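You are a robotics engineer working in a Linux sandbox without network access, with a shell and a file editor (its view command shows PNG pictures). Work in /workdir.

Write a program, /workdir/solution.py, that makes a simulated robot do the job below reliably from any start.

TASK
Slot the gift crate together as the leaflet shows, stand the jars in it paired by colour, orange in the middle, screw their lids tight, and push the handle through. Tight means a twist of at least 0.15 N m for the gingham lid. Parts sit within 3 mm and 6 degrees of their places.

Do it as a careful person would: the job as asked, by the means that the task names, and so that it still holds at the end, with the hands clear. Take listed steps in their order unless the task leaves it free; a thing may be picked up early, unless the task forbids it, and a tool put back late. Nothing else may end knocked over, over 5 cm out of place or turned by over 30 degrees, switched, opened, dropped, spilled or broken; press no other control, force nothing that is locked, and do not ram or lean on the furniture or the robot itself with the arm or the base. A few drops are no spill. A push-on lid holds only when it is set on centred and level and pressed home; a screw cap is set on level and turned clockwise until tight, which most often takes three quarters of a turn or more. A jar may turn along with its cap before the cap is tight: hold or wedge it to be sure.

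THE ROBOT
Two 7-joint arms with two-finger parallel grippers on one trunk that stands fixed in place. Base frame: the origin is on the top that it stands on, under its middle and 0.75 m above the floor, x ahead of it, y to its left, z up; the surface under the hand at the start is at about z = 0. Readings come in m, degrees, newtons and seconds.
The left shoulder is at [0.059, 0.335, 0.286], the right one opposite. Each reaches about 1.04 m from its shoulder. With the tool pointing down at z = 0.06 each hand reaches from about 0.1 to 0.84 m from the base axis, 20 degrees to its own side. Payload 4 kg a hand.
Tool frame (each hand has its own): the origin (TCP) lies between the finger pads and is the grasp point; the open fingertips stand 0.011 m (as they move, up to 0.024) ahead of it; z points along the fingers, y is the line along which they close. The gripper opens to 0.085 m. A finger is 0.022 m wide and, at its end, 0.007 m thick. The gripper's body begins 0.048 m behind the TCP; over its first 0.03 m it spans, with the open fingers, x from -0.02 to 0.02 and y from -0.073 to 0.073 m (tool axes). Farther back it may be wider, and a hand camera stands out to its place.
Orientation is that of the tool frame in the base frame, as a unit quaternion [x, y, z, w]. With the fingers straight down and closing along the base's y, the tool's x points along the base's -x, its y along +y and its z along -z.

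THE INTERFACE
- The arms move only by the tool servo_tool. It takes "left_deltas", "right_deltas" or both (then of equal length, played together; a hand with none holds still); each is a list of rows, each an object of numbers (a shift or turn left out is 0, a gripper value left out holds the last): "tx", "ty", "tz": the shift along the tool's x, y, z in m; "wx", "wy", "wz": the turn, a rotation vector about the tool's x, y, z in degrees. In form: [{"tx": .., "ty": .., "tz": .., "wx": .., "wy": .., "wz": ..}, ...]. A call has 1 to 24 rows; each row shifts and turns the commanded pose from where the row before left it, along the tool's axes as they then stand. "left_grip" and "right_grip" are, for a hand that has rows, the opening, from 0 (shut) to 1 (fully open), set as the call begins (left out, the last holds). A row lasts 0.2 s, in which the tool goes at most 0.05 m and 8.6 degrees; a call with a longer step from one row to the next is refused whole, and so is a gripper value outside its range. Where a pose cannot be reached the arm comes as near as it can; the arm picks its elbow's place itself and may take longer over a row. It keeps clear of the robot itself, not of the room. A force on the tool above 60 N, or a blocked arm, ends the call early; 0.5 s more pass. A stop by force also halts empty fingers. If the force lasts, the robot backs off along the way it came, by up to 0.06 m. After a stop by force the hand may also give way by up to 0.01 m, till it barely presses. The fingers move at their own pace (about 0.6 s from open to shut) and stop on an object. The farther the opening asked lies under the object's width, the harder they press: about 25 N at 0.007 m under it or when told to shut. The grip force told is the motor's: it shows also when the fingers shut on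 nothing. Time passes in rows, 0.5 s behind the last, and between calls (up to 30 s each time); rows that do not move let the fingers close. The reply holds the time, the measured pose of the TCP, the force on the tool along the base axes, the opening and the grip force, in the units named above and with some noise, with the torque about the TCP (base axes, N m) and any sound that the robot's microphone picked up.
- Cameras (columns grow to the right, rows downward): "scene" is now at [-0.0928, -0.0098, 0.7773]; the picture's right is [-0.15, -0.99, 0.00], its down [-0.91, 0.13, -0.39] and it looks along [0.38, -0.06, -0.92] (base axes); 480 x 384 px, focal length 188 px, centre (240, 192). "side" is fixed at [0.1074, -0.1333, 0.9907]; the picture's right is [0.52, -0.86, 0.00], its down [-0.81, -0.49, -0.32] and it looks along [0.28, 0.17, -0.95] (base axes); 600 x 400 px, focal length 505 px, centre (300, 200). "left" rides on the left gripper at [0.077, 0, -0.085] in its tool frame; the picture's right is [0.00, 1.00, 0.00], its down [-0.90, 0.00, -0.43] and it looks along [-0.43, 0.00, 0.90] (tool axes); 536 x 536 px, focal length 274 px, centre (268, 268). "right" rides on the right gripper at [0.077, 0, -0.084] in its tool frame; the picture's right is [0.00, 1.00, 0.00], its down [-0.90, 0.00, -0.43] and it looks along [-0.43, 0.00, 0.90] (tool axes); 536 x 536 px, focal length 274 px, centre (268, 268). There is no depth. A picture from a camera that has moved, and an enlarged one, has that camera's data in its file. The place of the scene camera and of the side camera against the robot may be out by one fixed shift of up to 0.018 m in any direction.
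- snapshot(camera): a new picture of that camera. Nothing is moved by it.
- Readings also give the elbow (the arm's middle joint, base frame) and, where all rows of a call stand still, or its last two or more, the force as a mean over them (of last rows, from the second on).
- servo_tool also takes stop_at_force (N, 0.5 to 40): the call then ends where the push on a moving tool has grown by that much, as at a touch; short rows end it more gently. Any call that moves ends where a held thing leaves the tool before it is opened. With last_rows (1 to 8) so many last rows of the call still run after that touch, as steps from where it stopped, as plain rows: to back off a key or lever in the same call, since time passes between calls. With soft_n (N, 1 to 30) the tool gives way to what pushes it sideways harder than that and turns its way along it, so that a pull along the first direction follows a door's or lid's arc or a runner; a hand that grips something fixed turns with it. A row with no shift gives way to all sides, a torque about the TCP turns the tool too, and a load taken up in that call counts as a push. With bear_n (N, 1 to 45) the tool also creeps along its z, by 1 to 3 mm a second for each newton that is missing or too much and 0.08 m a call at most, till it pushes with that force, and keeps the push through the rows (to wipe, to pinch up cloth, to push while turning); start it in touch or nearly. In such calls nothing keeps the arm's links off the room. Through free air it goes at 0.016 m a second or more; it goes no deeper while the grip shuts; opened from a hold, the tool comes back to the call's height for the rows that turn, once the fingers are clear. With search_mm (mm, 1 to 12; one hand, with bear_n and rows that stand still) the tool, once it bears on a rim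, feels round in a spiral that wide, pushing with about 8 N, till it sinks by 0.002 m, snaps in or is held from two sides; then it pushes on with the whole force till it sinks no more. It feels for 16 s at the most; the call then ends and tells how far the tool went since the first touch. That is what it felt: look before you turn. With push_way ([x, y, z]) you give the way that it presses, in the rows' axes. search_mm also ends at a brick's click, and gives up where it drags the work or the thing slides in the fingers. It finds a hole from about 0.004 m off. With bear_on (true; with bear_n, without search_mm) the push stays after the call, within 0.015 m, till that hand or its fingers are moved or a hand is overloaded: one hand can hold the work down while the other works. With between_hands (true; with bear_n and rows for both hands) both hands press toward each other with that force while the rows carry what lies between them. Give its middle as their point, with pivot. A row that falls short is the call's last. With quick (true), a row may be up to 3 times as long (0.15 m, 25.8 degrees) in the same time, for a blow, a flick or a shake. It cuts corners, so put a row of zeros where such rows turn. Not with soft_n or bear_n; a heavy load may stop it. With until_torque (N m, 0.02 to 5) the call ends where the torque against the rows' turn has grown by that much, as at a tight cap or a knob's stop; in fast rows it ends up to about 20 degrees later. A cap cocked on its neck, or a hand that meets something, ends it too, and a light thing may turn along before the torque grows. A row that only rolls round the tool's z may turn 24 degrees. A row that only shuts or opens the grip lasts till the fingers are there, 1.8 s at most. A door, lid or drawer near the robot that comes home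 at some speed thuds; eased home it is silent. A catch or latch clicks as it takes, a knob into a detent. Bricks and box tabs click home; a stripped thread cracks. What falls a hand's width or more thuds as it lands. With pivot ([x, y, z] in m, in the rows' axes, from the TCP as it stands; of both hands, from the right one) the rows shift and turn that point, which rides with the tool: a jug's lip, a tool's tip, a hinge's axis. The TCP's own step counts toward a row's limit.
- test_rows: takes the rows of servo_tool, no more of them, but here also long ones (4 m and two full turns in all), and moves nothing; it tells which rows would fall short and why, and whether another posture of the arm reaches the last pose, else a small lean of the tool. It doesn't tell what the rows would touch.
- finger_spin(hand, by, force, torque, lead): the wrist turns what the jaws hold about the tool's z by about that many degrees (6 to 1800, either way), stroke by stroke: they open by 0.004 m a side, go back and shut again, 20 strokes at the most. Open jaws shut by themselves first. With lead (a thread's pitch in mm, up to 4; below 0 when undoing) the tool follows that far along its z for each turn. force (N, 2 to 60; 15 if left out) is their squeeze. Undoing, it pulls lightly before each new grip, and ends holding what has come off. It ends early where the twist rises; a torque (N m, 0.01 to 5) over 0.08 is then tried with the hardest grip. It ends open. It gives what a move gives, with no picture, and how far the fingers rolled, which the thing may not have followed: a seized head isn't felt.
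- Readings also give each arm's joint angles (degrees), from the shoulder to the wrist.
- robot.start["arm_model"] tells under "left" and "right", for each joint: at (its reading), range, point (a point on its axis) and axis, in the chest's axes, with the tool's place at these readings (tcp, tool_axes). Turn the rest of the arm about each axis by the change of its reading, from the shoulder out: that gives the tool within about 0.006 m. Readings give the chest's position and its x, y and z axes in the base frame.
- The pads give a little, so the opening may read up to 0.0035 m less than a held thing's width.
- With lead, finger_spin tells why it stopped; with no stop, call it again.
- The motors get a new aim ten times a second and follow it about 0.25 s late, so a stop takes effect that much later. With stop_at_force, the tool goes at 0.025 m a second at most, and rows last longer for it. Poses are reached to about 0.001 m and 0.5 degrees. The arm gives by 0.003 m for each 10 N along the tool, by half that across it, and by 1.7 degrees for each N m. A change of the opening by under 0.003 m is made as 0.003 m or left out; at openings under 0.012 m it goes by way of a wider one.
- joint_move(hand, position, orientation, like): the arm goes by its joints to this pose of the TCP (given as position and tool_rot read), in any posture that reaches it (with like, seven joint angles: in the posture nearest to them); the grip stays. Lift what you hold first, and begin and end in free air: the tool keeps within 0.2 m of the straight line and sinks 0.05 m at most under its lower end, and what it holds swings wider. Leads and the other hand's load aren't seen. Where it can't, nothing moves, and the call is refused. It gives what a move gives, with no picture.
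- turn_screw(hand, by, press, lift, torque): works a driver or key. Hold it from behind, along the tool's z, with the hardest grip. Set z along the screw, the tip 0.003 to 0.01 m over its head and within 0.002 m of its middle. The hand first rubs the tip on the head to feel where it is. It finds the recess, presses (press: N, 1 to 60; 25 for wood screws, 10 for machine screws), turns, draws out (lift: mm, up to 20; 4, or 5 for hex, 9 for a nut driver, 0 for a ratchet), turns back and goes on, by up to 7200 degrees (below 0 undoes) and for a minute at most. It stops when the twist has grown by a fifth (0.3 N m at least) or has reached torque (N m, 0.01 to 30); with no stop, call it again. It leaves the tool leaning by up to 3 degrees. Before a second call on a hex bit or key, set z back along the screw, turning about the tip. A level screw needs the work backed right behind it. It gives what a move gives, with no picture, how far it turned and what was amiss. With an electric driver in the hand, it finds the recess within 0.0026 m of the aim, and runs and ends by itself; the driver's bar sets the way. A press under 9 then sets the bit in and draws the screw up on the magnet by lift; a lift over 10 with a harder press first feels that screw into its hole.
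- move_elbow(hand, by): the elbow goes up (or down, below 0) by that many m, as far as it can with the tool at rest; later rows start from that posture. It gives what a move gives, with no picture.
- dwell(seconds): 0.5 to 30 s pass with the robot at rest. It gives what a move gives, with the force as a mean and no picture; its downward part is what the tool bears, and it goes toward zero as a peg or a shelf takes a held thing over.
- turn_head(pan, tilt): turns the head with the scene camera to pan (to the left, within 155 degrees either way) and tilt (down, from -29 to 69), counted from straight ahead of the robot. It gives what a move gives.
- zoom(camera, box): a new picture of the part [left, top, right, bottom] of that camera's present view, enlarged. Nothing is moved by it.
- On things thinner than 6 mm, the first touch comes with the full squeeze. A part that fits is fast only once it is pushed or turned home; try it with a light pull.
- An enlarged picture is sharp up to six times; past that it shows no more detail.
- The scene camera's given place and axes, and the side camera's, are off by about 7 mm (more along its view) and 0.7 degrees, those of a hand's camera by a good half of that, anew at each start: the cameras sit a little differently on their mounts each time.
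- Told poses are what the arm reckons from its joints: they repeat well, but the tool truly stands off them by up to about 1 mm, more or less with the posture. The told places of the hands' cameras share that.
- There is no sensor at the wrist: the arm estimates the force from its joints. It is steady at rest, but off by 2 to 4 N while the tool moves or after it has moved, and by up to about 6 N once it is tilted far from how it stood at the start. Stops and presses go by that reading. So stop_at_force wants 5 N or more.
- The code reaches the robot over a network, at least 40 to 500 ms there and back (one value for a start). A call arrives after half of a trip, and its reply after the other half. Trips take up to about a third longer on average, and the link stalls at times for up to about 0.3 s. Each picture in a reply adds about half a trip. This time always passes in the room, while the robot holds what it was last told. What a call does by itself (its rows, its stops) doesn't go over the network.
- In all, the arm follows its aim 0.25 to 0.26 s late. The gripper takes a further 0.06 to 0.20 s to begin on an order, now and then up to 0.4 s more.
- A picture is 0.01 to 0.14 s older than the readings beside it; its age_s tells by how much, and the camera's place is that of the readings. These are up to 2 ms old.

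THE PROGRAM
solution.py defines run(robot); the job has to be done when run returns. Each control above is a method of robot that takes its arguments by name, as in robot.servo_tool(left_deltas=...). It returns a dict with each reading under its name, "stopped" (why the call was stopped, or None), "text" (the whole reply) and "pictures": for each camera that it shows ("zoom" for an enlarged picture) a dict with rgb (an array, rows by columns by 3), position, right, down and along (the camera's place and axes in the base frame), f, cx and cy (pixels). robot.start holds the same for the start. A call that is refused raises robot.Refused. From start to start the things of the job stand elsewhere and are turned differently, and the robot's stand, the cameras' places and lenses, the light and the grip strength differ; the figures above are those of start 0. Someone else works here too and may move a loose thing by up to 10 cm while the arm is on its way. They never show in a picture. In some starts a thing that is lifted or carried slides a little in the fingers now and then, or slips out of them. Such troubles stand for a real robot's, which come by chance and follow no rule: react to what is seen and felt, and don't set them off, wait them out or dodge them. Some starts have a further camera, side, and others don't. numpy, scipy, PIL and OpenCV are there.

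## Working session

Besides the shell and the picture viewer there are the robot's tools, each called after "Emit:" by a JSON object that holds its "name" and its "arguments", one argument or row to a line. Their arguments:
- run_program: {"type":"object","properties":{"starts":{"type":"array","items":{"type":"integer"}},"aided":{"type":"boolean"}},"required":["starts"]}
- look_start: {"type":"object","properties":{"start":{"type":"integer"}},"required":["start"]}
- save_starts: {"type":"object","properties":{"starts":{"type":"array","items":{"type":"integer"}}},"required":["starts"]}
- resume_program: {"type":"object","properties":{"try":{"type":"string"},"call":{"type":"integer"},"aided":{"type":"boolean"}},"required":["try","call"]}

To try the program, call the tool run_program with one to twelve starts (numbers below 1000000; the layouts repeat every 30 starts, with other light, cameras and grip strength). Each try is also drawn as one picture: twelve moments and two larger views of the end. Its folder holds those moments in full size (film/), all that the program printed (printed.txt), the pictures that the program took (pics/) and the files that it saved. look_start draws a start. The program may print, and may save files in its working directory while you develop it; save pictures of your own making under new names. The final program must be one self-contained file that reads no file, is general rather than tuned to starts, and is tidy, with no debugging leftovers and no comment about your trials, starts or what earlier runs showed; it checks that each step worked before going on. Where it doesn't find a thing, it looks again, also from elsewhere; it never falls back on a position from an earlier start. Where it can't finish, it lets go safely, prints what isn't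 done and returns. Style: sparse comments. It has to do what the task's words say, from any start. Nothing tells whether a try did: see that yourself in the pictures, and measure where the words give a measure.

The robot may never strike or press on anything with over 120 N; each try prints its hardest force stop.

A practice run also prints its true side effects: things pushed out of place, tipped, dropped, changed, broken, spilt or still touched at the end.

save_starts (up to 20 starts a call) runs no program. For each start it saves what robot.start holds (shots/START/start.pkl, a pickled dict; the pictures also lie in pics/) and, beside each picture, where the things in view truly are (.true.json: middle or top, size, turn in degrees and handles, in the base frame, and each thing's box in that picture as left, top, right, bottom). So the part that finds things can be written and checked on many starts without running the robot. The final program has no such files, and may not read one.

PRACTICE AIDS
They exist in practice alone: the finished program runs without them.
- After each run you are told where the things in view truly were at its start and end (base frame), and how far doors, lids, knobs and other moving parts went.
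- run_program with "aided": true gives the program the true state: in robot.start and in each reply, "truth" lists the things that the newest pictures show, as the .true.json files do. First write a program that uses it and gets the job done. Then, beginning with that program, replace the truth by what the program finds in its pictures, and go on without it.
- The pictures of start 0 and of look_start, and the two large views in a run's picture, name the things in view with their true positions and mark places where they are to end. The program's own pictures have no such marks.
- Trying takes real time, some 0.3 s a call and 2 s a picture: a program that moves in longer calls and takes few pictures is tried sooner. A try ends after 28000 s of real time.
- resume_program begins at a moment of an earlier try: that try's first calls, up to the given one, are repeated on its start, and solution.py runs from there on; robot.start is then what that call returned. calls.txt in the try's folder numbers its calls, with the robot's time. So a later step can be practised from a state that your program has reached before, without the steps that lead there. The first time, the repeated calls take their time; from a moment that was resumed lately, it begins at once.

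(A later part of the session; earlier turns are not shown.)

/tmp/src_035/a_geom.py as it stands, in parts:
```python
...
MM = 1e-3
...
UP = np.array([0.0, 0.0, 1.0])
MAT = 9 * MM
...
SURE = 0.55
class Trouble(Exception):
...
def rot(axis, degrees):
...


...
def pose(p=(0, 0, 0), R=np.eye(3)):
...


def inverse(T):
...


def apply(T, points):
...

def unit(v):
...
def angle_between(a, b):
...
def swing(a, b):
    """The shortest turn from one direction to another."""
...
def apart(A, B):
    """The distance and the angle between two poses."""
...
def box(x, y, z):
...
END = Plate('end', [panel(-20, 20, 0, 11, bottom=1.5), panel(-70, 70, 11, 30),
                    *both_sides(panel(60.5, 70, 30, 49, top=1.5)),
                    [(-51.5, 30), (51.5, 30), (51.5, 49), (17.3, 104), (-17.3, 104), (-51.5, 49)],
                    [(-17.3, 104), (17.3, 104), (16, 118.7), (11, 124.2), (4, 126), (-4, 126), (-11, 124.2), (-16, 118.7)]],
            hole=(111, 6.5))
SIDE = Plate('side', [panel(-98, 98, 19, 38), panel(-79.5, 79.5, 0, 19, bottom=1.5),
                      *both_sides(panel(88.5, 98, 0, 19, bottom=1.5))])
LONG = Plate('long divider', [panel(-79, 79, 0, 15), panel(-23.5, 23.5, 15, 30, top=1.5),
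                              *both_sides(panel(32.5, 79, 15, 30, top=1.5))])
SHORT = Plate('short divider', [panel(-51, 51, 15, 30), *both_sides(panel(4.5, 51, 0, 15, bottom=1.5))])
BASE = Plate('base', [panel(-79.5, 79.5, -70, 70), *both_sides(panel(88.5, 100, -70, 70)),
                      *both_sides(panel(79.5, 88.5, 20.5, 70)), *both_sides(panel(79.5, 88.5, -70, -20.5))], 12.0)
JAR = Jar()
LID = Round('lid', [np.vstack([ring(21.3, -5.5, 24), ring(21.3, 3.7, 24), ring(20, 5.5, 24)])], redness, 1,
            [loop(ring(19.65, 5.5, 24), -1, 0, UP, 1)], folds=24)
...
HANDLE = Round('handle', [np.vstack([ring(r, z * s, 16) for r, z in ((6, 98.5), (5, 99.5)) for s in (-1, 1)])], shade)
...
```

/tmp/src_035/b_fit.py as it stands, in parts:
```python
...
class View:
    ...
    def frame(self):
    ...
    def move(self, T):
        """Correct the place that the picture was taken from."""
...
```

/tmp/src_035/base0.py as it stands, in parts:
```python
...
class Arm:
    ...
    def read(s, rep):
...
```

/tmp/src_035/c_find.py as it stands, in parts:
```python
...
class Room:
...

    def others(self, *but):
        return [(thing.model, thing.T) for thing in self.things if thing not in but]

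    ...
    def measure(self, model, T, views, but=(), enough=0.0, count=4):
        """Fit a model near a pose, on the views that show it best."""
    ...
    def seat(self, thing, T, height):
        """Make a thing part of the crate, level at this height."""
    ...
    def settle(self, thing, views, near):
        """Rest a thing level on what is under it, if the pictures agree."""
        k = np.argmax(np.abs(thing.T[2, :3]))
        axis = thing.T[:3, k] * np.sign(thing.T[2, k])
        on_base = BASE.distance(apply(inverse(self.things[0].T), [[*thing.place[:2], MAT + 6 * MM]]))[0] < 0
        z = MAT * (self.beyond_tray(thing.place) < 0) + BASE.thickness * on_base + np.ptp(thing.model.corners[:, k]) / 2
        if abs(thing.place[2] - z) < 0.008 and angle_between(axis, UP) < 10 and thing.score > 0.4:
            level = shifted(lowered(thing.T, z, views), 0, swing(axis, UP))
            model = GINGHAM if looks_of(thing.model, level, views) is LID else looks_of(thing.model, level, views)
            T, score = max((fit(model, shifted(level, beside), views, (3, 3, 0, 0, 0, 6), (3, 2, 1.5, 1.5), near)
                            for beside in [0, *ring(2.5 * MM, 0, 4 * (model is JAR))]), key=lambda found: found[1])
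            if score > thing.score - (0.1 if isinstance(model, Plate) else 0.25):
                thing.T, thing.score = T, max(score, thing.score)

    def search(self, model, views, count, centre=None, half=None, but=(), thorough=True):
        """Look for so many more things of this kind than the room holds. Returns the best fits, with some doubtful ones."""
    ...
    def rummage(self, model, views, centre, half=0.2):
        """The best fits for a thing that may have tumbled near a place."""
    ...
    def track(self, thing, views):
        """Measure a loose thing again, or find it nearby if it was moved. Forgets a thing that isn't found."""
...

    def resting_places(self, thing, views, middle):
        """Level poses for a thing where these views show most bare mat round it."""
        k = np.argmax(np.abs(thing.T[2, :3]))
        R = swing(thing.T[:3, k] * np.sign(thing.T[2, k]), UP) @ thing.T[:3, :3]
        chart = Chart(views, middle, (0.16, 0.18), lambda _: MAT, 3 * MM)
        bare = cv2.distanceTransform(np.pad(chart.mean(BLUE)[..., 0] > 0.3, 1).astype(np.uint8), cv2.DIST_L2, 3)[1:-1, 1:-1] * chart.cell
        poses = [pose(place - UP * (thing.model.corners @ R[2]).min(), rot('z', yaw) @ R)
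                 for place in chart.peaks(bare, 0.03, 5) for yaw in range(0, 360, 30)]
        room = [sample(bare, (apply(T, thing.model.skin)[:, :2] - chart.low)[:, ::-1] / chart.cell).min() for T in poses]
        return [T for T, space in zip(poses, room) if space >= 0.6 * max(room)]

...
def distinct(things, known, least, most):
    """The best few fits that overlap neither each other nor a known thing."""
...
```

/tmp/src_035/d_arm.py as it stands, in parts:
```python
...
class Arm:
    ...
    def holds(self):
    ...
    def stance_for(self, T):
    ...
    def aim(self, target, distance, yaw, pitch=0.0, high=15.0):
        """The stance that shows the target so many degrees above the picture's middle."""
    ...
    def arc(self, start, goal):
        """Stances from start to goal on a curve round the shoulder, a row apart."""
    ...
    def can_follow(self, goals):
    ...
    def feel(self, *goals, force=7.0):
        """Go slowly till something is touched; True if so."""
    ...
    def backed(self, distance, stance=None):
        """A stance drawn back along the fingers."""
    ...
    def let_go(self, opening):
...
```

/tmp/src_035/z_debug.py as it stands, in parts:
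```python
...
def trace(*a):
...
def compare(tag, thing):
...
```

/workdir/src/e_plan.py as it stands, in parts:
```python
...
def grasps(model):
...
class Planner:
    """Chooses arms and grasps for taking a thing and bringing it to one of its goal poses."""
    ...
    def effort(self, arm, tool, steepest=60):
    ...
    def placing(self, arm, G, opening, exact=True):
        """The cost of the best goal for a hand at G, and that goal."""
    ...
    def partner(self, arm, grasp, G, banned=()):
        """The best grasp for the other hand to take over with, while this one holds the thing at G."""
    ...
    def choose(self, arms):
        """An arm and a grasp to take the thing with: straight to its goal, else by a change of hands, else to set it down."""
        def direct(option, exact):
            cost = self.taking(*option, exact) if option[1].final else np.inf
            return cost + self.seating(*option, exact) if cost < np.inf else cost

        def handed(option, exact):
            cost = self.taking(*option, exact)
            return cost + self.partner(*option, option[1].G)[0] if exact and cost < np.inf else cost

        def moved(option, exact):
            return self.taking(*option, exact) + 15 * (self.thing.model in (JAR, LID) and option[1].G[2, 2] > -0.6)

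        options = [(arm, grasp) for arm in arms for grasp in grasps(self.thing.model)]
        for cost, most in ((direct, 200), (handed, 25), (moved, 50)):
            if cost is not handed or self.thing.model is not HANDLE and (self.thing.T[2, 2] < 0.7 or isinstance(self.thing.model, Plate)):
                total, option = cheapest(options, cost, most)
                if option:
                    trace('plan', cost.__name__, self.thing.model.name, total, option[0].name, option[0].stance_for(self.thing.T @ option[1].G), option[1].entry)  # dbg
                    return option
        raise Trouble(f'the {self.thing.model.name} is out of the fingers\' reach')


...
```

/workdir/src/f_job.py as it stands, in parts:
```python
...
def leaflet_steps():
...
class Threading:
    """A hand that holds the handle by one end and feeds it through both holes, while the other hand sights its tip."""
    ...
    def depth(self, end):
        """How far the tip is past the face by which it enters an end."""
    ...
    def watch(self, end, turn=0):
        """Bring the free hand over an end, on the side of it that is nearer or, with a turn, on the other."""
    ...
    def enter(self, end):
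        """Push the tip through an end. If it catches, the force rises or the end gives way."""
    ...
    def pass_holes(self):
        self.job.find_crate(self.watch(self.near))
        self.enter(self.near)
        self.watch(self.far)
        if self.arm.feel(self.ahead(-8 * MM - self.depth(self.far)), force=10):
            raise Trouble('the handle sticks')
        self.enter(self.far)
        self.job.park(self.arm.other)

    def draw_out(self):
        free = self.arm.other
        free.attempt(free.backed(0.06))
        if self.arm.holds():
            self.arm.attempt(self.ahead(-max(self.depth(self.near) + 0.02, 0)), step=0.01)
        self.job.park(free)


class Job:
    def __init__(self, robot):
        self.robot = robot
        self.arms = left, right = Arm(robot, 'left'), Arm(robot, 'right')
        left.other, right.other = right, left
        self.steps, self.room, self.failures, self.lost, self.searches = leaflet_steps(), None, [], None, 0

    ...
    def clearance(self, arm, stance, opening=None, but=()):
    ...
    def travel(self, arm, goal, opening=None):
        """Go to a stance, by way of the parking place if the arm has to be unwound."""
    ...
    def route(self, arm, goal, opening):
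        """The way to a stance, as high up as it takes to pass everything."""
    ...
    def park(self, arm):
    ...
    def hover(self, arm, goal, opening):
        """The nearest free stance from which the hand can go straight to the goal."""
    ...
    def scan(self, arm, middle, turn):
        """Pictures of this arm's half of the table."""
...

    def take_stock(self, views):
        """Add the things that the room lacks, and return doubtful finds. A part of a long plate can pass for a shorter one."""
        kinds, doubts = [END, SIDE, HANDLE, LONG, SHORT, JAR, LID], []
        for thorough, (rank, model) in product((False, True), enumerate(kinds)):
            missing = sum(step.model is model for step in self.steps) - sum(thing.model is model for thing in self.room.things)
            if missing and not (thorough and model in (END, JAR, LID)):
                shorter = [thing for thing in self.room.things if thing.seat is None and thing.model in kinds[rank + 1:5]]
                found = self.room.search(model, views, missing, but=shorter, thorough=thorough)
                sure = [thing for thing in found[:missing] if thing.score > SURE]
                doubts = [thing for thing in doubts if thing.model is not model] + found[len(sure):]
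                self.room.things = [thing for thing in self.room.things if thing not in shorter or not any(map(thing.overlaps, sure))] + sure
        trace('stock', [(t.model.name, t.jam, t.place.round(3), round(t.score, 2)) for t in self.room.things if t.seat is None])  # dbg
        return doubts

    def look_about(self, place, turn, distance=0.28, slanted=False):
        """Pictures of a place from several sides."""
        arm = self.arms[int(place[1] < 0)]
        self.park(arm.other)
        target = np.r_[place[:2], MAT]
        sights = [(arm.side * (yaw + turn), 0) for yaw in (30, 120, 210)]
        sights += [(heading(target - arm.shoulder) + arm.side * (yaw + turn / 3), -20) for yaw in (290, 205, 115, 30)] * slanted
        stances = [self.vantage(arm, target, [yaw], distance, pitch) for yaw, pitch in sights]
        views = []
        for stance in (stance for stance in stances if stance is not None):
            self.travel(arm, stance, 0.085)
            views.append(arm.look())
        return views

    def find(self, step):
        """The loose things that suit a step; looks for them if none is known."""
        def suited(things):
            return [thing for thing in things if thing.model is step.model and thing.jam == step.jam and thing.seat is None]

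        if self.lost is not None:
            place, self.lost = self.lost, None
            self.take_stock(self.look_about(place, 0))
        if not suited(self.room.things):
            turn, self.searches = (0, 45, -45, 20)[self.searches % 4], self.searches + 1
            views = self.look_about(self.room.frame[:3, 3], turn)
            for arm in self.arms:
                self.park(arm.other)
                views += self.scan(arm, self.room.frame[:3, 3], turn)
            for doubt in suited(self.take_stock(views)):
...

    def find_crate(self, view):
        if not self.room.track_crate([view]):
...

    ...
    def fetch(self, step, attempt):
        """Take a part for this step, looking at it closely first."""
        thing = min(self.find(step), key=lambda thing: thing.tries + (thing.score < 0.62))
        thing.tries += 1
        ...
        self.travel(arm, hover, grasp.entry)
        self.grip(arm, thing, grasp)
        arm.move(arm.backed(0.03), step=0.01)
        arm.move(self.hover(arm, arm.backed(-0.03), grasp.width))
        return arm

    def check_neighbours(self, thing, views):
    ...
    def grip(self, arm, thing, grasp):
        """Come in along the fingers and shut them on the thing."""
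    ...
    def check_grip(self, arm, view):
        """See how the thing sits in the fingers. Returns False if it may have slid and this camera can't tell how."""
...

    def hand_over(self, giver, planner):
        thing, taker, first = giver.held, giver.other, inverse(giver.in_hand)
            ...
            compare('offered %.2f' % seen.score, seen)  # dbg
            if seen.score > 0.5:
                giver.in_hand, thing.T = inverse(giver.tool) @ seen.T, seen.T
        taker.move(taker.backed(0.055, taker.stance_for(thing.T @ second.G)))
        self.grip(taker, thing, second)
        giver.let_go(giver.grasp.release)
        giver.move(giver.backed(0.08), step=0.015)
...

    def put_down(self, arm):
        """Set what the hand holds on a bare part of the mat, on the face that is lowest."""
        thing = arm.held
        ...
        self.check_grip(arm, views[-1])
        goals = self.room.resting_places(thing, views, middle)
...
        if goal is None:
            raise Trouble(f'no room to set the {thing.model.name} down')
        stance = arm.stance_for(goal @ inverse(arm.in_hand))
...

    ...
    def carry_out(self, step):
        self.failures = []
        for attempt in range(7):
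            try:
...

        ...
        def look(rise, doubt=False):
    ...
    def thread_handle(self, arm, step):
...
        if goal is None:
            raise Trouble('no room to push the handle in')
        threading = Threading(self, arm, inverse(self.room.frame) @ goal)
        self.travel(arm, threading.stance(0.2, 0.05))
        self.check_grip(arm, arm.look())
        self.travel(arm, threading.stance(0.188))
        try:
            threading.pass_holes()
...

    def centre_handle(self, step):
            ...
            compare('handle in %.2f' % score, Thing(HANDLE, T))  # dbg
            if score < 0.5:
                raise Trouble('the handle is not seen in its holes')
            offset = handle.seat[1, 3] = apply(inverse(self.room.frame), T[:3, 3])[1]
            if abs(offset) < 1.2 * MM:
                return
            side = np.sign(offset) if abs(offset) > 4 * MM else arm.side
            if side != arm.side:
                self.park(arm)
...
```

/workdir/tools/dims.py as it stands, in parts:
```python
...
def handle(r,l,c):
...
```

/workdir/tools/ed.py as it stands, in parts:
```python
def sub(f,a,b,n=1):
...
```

View /workdir/v/m.png

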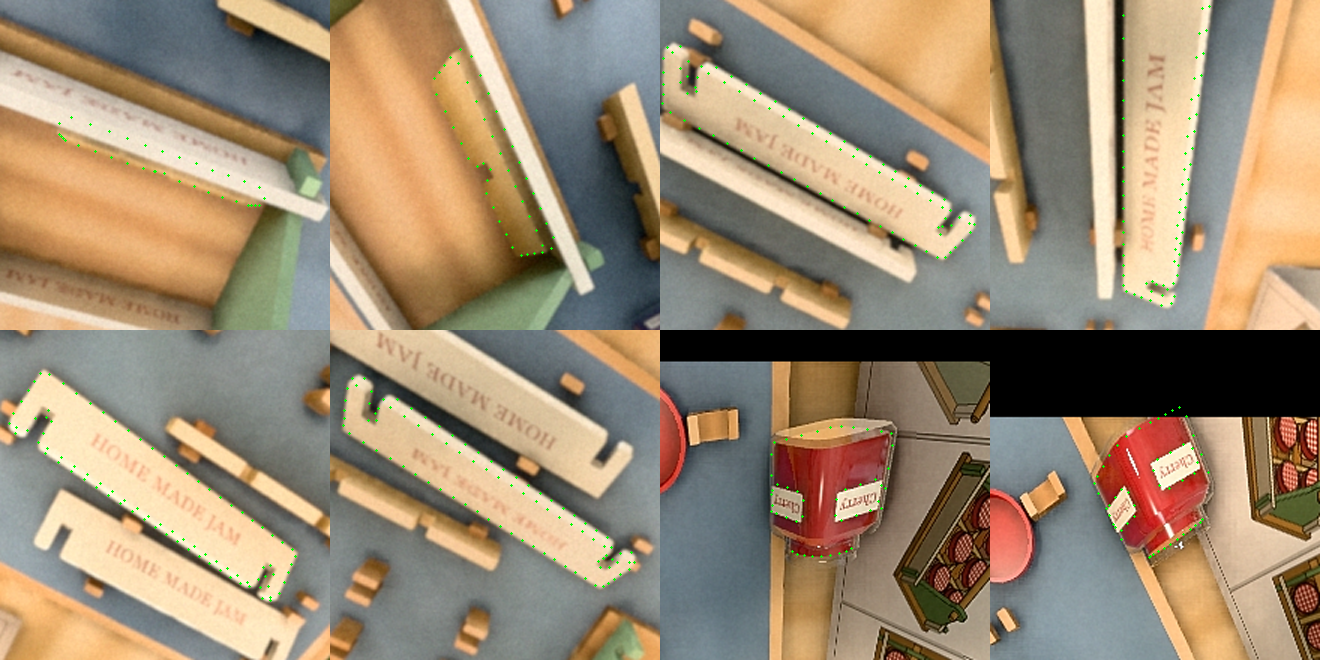

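```bash
cd /workdir; grep -h "locate jar" runs/033*/log.txt | awk '{print int($5*10)/10}' | sort | uniq -c | tr '\n' ' '; echo; grep -h "final" runs/033_start4/log.txt | cut -c1-110 | head -20
cat > tools/e1.py <<'EOF'
from ed import sub
s=open('/workdir/src/f_job.py').read()
def block(start,end,new):
    global s
    a=s.index(start); b=s.index(end,a); s=s[:a]+new+s[b:]
block('    def take_stock(','    def look_about(','''    def take_stock(self, views, tumbled=()):
        """Add the things that the room lacks, also any that lie askew near the given places. Returns doubtful finds."""
        kinds, doubts = [END, SIDE, HANDLE, LONG, SHORT, JAR, LID], []
        for thorough, (rank, model) in product((False, True), enumerate(kinds)):
            missing = sum(step.model is model for step in self.steps) - sum(thing.model is model for thing in self.room.things)
            if missing and not (thorough and model in (END, JAR, LID)):
                # A part of a long plate can pass for a shorter one.
                shorter = [thing for thing in self.room.things if thing.seat is None and thing.model in kinds[rank + 1:5]]
                found = self.room.search(model, views, missing, but=shorter, thorough=thorough)
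                for place in () if thorough else tumbled:
                    found = distinct(found + self.room.rummage(model, views, place), [], 0.3, missing + 2)
                trace('found', model.name, [(t.jam, t.place.round(3), round(t.score, 2), round(angle_between(t.T[:3, 2], UP))) for t in found]) if len(tumbled) else 0  # dbg
                sure = [thing for thing in found[:missing] if thing.score > SURE]
                doubts = [thing for thing in doubts if thing.model is not model] + found[len(sure):]
                self.room.things = [thing for thing in self.room.things if thing not in shorter or not any(map(thing.overlaps, sure))] + sure
        trace('stock', [(t.model.name, t.jam, t.place.round(3), round(t.score, 2)) for t in self.room.things if t.seat is None])  # dbg
        return doubts

''')
block('    def find(self, step)','    def find_crate(','''    def recount(self, place, turn, distance=0.28):
        """Look all round a place where something fell or went missing; what lay there may have been knocked aside."""
        views = self.look_about(place, turn, distance, slanted=True)
        if len(views) < 2:
            return []
        for thing in list(self.room.things):
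            if thing.seat is None and np.linalg.norm((thing.place - place)[:2]) < 0.15:
                self.room.track(thing, views)
        known = list(self.room.things)
        doubts = self.take_stock(views, [place])
        for thing in self.room.things:
            thing.tries -= thing not in known
        return doubts

    def find(self, step):
        """The loose things that suit a step; looks for one that was lost, and all over the table if none is known."""
        def suited():
            return [thing for thing in self.room.things if thing.model is step.model and thing.jam == step.jam and thing.seat is None]

        def follow_up(doubts):
            for doubt in [doubt for doubt in doubts if doubt.model is step.model][:2]:
                if not suited():
                    self.recount(doubt.place, turn + 25, 0.23)

        turn = (0, 45, -45, 20)[self.searches % 4]
        if self.lost is not None:
            place, self.lost, self.searches = self.lost, None, self.searches + 1
            follow_up(self.recount(place, turn))
        if not suited():
            self.searches += 1
            views = self.look_about(self.room.frame[:3, 3], turn)
            for arm in self.arms:
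                self.park(arm.other)
                views += self.scan(arm, self.room.frame[:3, 3], turn)
            follow_up(self.take_stock(views, box((-0.13, 0.13), (-0.29, 0, 0.29), (0,)) + np.r_[self.room.centre, 0]))
        if not suited():
            raise Trouble(f'no {step.name} is to be found')
        return suited()

''')
block('    def hand_over(','        giver.let_go(giver.grasp.release)','''    def meeting(self, giver, planner, second):
        """A pose of the held thing at which both hands can have it, facing each other across the middle; or None."""
        taker, first = giver.other, inverse(giver.in_hand)
        across = unit(first[:3, 2] - second.G[:3, 2]) * giver.side
        ahead = unit(np.cross(across, first[:3, 2] + second.G[:3, 2] - 0.01 * first[:3, 0]))
        turned = np.array([ahead, -across, np.cross(across, ahead)]) @ pose(-(first[:3, 3] + second.G[:3, 3]) / 2)[:3]
        lowest = 0.24 if angle_between(first[:3, 2], second.G[:3, 2]) < 135 else 0.28

        def cost(T):
            return planner.effort(giver, T @ first, 115) + planner.effort(taker, T @ second.G, 115)

        poses = [pose([0.42, 0, lowest], rot('y', roll)) @ pose(turned[:, 3], turned[:, :3]) for roll in range(0, 360, 15)]
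        for T in sorted((T for T in poses if cost(T) < np.inf), key=cost)[:8]:
            offer, take = giver.stance_for(T @ first), taker.stance_for(T @ second.G)
            if (giver.can_follow(self.route(giver, offer, None))
                    and taker.can_follow([*taker.arc(taker.stance, taker.backed(0.06, take)), take])):
                return T
        return None

    def hand_over(self, giver, planner):
        thing, taker, first = giver.held, giver.other, inverse(giver.in_hand)
        self.park(taker)
        second = planner.partner(giver, giver.grasp, first, self.offers)[1]
        T = second and self.meeting(giver, planner, second)
        if T is None:
            self.put_down(giver)
            raise Trouble(f'the {thing.model.name} was set down for a new grip')
        self.offers.append(second)
        self.travel(giver, giver.stance_for(T @ first))
        trace('meeting', giver.stance, taker.stance_for(thing.T @ second.G), giver.joints)  # dbg
        views = []
        for distance in (0.1, 0.06):
            stance = taker.backed(distance, taker.stance_for(thing.T @ second.G))
            if not views and isinstance(thing.model, Plate):
                stance = taker.aim(thing.place, 0.19, stance[3] - 25 * taker.side)
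                stance = stance if self.clearance(taker, stance) > 0.015 else taker.backed(0.06, stance)
            elif not views:
                stance = max((stance + [0, 0, 0, roll, 0, 0] for roll in (-70, 70)), key=taker.yaw_room)
            self.travel(taker, stance, second.entry)
            views.append(taker.look())
            seen = self.room.measure(thing.model, thing.T, views, [thing], 0.72)
            compare('offered %.2f' % seen.score, seen); trace('moved by', apart(seen.T, thing.T), taker.joints)  # dbg
            if seen.score > 0.5:
                giver.in_hand, thing.T = inverse(giver.tool) @ seen.T, seen.T
        second = planner.partner(giver, giver.grasp, inverse(giver.in_hand), like=inverse(thing.T) @ T @ second.G)[1] or second
        taker.move(taker.backed(0.055, taker.stance_for(thing.T @ second.G)))
        self.grip(taker, thing, second)
        self.offers.pop()
''')
open('/workdir/src/f_job.py','w').write(s)
sub('f_job.py',"        second = planner.partner(giver, giver.grasp, inverse(giver.in_hand), like=inverse(thing.T) @ T @ second.G)[1] or second\n","")
sub('f_job.py',"""            if seen.score > 0.5:
                giver.in_hand, thing.T = inverse(giver.tool) @ seen.T, seen.T
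        taker.move(""","""            if seen.score > 0.5:
                giver.in_hand, thing.T = inverse(giver.tool) @ seen.T, seen.T
                second = min((grasp for grasp in grasps(thing.model) if grasp.entry == second.entry and grasp.cost == second.cost),
                             key=lambda grasp: np.dot(apart(thing.T @ grasp.G, T @ self.offers[-1].G), (1000, 1)))
        taker.move(""")
sub('f_job.py',"        self.steps, self.room, self.failures, self.lost, self.searches = leaflet_steps(), None, [], None, 0","        self.steps, self.room, self.lost, self.searches = leaflet_steps(), None, None, 0\n        self.failures, self.offers = [], []")
sub('f_job.py',"""        self.failures = []
        for attempt in range(7):""","""        self.failures, self.offers = [], []
        for attempt in range(10):""")
sub('f_job.py',"        thing = min(self.find(step), key=lambda thing: thing.tries + (thing.score < 0.62))","        thing = min(self.find(step), key=lambda thing: thing.tries + (thing.score < 0.62) - 4 * self.room.over_base(thing))")
sub('f_job.py',"""        self.grip(arm, thing, grasp)
        arm.move(arm.backed(0.03), step=0.01)
        arm.move(self.hover(arm, arm.backed(-0.03), grasp.width))
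        return arm""","""        self.grip(arm, thing, grasp)
        if not self.room.threaded(thing):
            arm.move(arm.backed(0.03), step=0.01)
            arm.move(self.hover(arm, arm.backed(-0.03), grasp.width))
        return arm""")
sub('c_find.py',"""    def others(self, *but):""","""    def over_base(self, thing):
        return BASE.distance(apply(inverse(self.things[0].T), [[*thing.place[:2], MAT + 6 * MM]]))[0] < 0

    def threaded(self, thing):
        \"\"\"True for a handle that passes through a hole.\"\"\"
        holes = [apply(end.T, END.hole) for end in self.things if end.model is END and end.seat is not None]
        return thing.model is HANDLE and HANDLE.distance(apply(inverse(thing.T), holes)).min() < -1 * MM

    def others(self, *but):""")
sub('c_find.py',"""        on_base = BASE.distance(apply(inverse(self.things[0].T), [[*thing.place[:2], MAT + 6 * MM]]))[0] < 0
""","")
sub('c_find.py',"BASE.thickness * on_base","BASE.thickness * self.over_base(thing)")
sub('e_plan.py',"""        options = [(arm, grasp) for arm in arms for grasp in grasps(self.thing.model)]
""","""        options = [(arm, grasp) for arm in arms for grasp in grasps(self.thing.model)]
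        if self.room.threaded(self.thing):
            outer = apply(inverse(self.thing.T), self.room.frame[:3, 3] + UP * 0.12)[2]
            options = [(arm, grasp) for arm, grasp in options if grasp.final and grasp.G[2, 3] * outer < 0]
""")
sub('f_job.py',"""        self.job.find_crate(self.watch(self.near))
        self.enter(self.near)
        self.watch(self.far)
        if self.arm.feel(self.ahead(-8 * MM - self.depth(self.far)), force=10):
            raise Trouble('the handle sticks')
        self.enter(self.far)
""","""        self.job.find_crate(self.watch(self.near))
        if self.depth(self.near) < 9 * MM:
            self.enter(self.near)
        if self.depth(self.far) < 9 * MM:
            self.watch(self.far)
            if self.arm.feel(self.ahead(-8 * MM - self.depth(self.far)), force=10):
                raise Trouble('the handle sticks')
            self.enter(self.far)
""")
sub('f_job.py',"""    def draw_out(self):
        free = self.arm.other
        free.attempt(free.backed(0.06))
        if self.arm.holds():
            self.arm.attempt(self.ahead(-max(self.depth(self.near) + 0.02, 0)), step=0.01)
""","""    def draw_out(self):
        \"\"\"Take the handle out again. If it has left the fingers, it stays in the near hole.\"\"\"
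        free = self.arm.other
        free.attempt(free.backed(0.06))
        if self.arm.holds():
            self.arm.attempt(self.ahead(-max(self.depth(self.near) + 0.02, 0)), step=0.01)
        if not self.arm.holds() and self.room.threaded(self.handle):
            self.arm.let_go(self.arm.grasp.entry)
""")
sub('f_job.py',"""        goal = Planner(self.room, arm.held, self.goals(step)).goal(arm)
        if goal is None:
            raise Trouble('no room to push the handle in')
        threading = Threading(self, arm, inverse(self.room.frame) @ goal)
        self.travel(arm, threading.stance(0.2, 0.05))
        self.check_grip(arm, arm.look())
        self.travel(arm, threading.stance(0.188))
""","""        goals, begun = self.goals(step), self.room.threaded(arm.held)
        goal = min(goals, key=lambda T: np.dot(apart(T, arm.held.T), (100, 1))) if begun else Planner(self.room, arm.held, goals).goal(arm)
        if goal is None:
            self.put_down(arm)
            raise Trouble('the handle was set down for a new grip')
        threading = Threading(self, arm, inverse(self.room.frame) @ goal)
        if not begun:
            self.travel(arm, threading.stance(0.2, 0.05))
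            self.check_grip(arm, arm.look())
            self.travel(arm, threading.stance(0.188))
""")
sub('f_job.py',"""            if score < 0.5:
                raise Trouble('the handle is not seen in its holes')
            offset = handle.seat[1, 3] = apply(inverse(self.room.frame), T[:3, 3])[1]
""","""            offset = handle.seat[1, 3] = apply(inverse(self.room.frame), T[:3, 3])[1]
            if score < 0.5 or abs(offset) > 17 * MM:
                step.thing = handle.seat = None
                raise Trouble('the handle is not seen in both holes')
""")
sub('f_job.py',"""        goals = self.room.resting_places(thing, views, middle)
        goal = Planner(self.room, thing, goals, steepest=60).placing(arm, inverse(arm.in_hand), arm.grasp.entry)[1]
        if goal is None:
            raise""","""        k = np.argmax(np.abs(thing.T[2, :3]))
        for top in [thing.T[:3, 2]] * (thing.model in (JAR, LID)) + [thing.T[:3, k] * np.sign(thing.T[2, k])]:
            goals = self.room.resting_places(thing, top, views, middle)
            goal = Planner(self.room, thing, goals, steepest=60).placing(arm, inverse(arm.in_hand), arm.grasp.entry)[1]
            if goal is not None:
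                break
        else:
            raise""")
sub('f_job.py','"""Set what the hand holds on a bare part of the mat, on the face that is lowest."""','"""Set what the hand holds on a bare part of the mat: a jar or lid upright if it can, else on the face that is lowest."""')
sub('c_find.py',"""    def resting_places(self, thing, views, middle):
        \"\"\"Level poses for a thing where these views show most bare mat round it.\"\"\"
        k = np.argmax(np.abs(thing.T[2, :3]))
        R = swing(thing.T[:3, k] * np.sign(thing.T[2, k]), UP) @ thing.T[:3, :3]
""","""    def resting_places(self, thing, top, views, middle):
        \"\"\"Poses for a thing, with what now faces top turned up, where these views show most bare mat round it.\"\"\"
        R = swing(top, UP) @ thing.T[:3, :3]
""")
EOF
cd tools; python3 e1.py; cd ..; python3 tools/build.py dev; (python3 tools/stock.py runs/012_start{30,31,43} & python3 tools/stock.py runs/012_start{49,53} runs/031_start11; wait) 2>&1 | cut -c1-250
```

```text
      5 0.1      15 0.2      11 0.3       9 0.4       4 0.5       9 0.6      59 0.7      98 0.8 
900 1701 final 0.78 end err [ 0.1 -0.2 -1. ] true [ 0.339 -0.084  0.073] yaw -0.3/180.0 tilt 0.0/0
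900 1701 final 0.65 end err [ 0.9  0.6 -1. ] true [0.339 0.084 0.073] yaw -0.4/180.0 tilt 0.0/0
900 1701 final 0.92 side err [-0.5 -0.5 -1.2] true [0.283 0.001 0.04 ] yaw 89.7/-90.0 tilt 1.5/0
900 1701 final 0.90 side err [ 1.   0.1 -0. ] true [0.395 0.    0.04 ] yaw 89.7/-90.0 tilt 0.0/0
900 1701 final 0.81 long divider err [ 0.7 -0.3 -0. ] true [0.339 0.001 0.036] yaw 90.6/91.0 tilt 0.0/0
900 1701 final 0.90 short divider err [ 0.5 -0.3 -0. ] true [ 0.34  -0.027  0.036] yaw -3.0/-3.0 tilt 0.0/0
900 1701 final 0.75 short divider err [ 0.8 -0.3 -0. ] true [0.339 0.029 0.036] yaw -0.5/180.0 tilt 0.0/0
900 1701 final 0.59 jar err [-1.3 -0.1  0. ] true [0.369 0.055 0.047] yaw 3.5/-89.0 tilt 0.0/0
900 1701 final 0.72 jar err [-4.8  0.3  0. ] true [0.31  0.057 0.047] yaw 89.6/0.0 tilt 0.0/0
900 1701 final 0.51 jar err [-0.8  0.2 -0. ] true [0.368 0.002 0.047] yaw -89.7/-178.0 tilt 0.0/0
900 1701 final 0.31 jar err [-0.8  0.4 -0. ] true [0.312 0.001 0.047] yaw -1.8/-91.0 tilt 0.0/0
900 1701 final 0.44 jar err [-0.9 -0.3 -0. ] true [ 0.368 -0.056  0.047] yaw 91.0/1.0 tilt 0.0/0
900 1701 final 0.19 jar err [ 0.1 -1.6 -0. ] true [ 0.31  -0.056  0.047] yaw -1.1/-89.0 tilt 0.0/0
900 1701 final 0.81 lid [369.1  55.4  70.1] y-75.27 tilt 0.5
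900 1701 final 0.84 lid [310.6  57.4  69.9] y-167.34 tilt 0.7
900 1701 final 0.89 lid [368.6   1.5  70. ] y-11.72 tilt 0.5
900 1701 final 0.93 lid err [ 0.6  0.1 -1.2] true [0.312 0.001 0.071] yaw -31.1/-121.0 tilt 1.5/0
900 1701 final 0.85 lid err [ 0.3 -0.2 -0.8] true [ 0.368 -0.056  0.071] yaw -44.4/-134.0 tilt 0.1/0
900 1701 final 0.83 lid [310.5 -56.   69.8] y150.62 tilt 0.8
900 1701 final 0.86 handle err [ 0.9 -0.1 -0.3] true [0.338 0.001 0.12 ] yaw -90.4/0.0 tilt 89.8/90
2564 lines
left [340.3  -0.5  14.9] 0.92 [0.9087 0.9288 1.    ] right [339.7  -1.   15.6] 0.95 [0.8692 0.9167 1.    ] 
== runs/012_start30 20 ['long divider [0.226 0.283 0.008] 0.65 d2'] doubts [('short divider', array([0.299, 0.238, 0.019]), 0.41), ('short divider', array([ 0.597, -0.061,  0.005]), 0.33)] 37s
left [340.2   0.4  14.9] 0.96 [0.8124 0.894  1.    ] right [341.    0.6  15.5] 0.96 [0.8955 0.9225 1.    ] 
== runs/012_start31 20 [] doubts [('end', array([0.329, 0.224, 0.066]), 0.4), ('handle', array([ 0.553, -0.008,  0.02 ]), 0.54), ('long divider', array([0.642, 0.256, 0.021]), 0.42)] 33s
left [340.3   1.2  15.4] 0.91 [0.867  0.9199 1.    ] right [341.8   0.8  15. ] 0.93 [0.8148 0.8904 1.    ] 
== runs/012_start43 20 [] doubts [('side', array([ 0.546, -0.292,  0.024]), 0.43), ('long divider', array([0.647, 0.257, 0.021]), 0.38)] 33s
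left [340.9  -0.   14.9] 0.94 [0.8184 0.9121 1.    ] right [340.8  -0.4  15.1] 0.93 [0.8769 0.9337 1.    ] 
== runs/012_start49 20 [] doubts [('side', array([ 0.544, -0.263,  0.026]), 0.41), ('handle', array([0.408, 0.277, 0.016]), 0.34), ('long divider', array([0.538, 0.384, 0.019]), 0.4), ('short divider', array([0.517, 0.375, 0.024]), 0.41), ('jar', arr
left [342.4  -1.6  15.1] 0.82 [0.7825 0.8943 1.    ] right [339.6  -0.1  15.6] 0.95 [0.7788 0.8838 1.    ] 
== runs/012_start53 20 [] doubts [('handle', array([ 0.26 , -0.302,  0.015]), 0.6), ('long divider', array([0.652, 0.263, 0.016]), 0.34), ('short divider', array([0.452, 0.216, 0.024]), 0.47), ('short divider', array([0.652, 0.258, 0.013]), 0.36)] 54
== runs/031_start11 20 [] doubts [('jar', array([0.684, 0.308, 0.026]), 0.51), ('long divider', array([ 0.454, -0.042,  0.024]), 0.42), ('long divider', array([0.637, 0.258, 0.023]), 0.38)] 70s
```

```bash
cd /workdir; DROP="dict(jar=0.35,lid=0.35,handle=0.5,side=0.2,end=0.2,**{'long divider':0.2,'short divider':0.2})" python3 tools/build.py dev
```

```text
2564 lines
```

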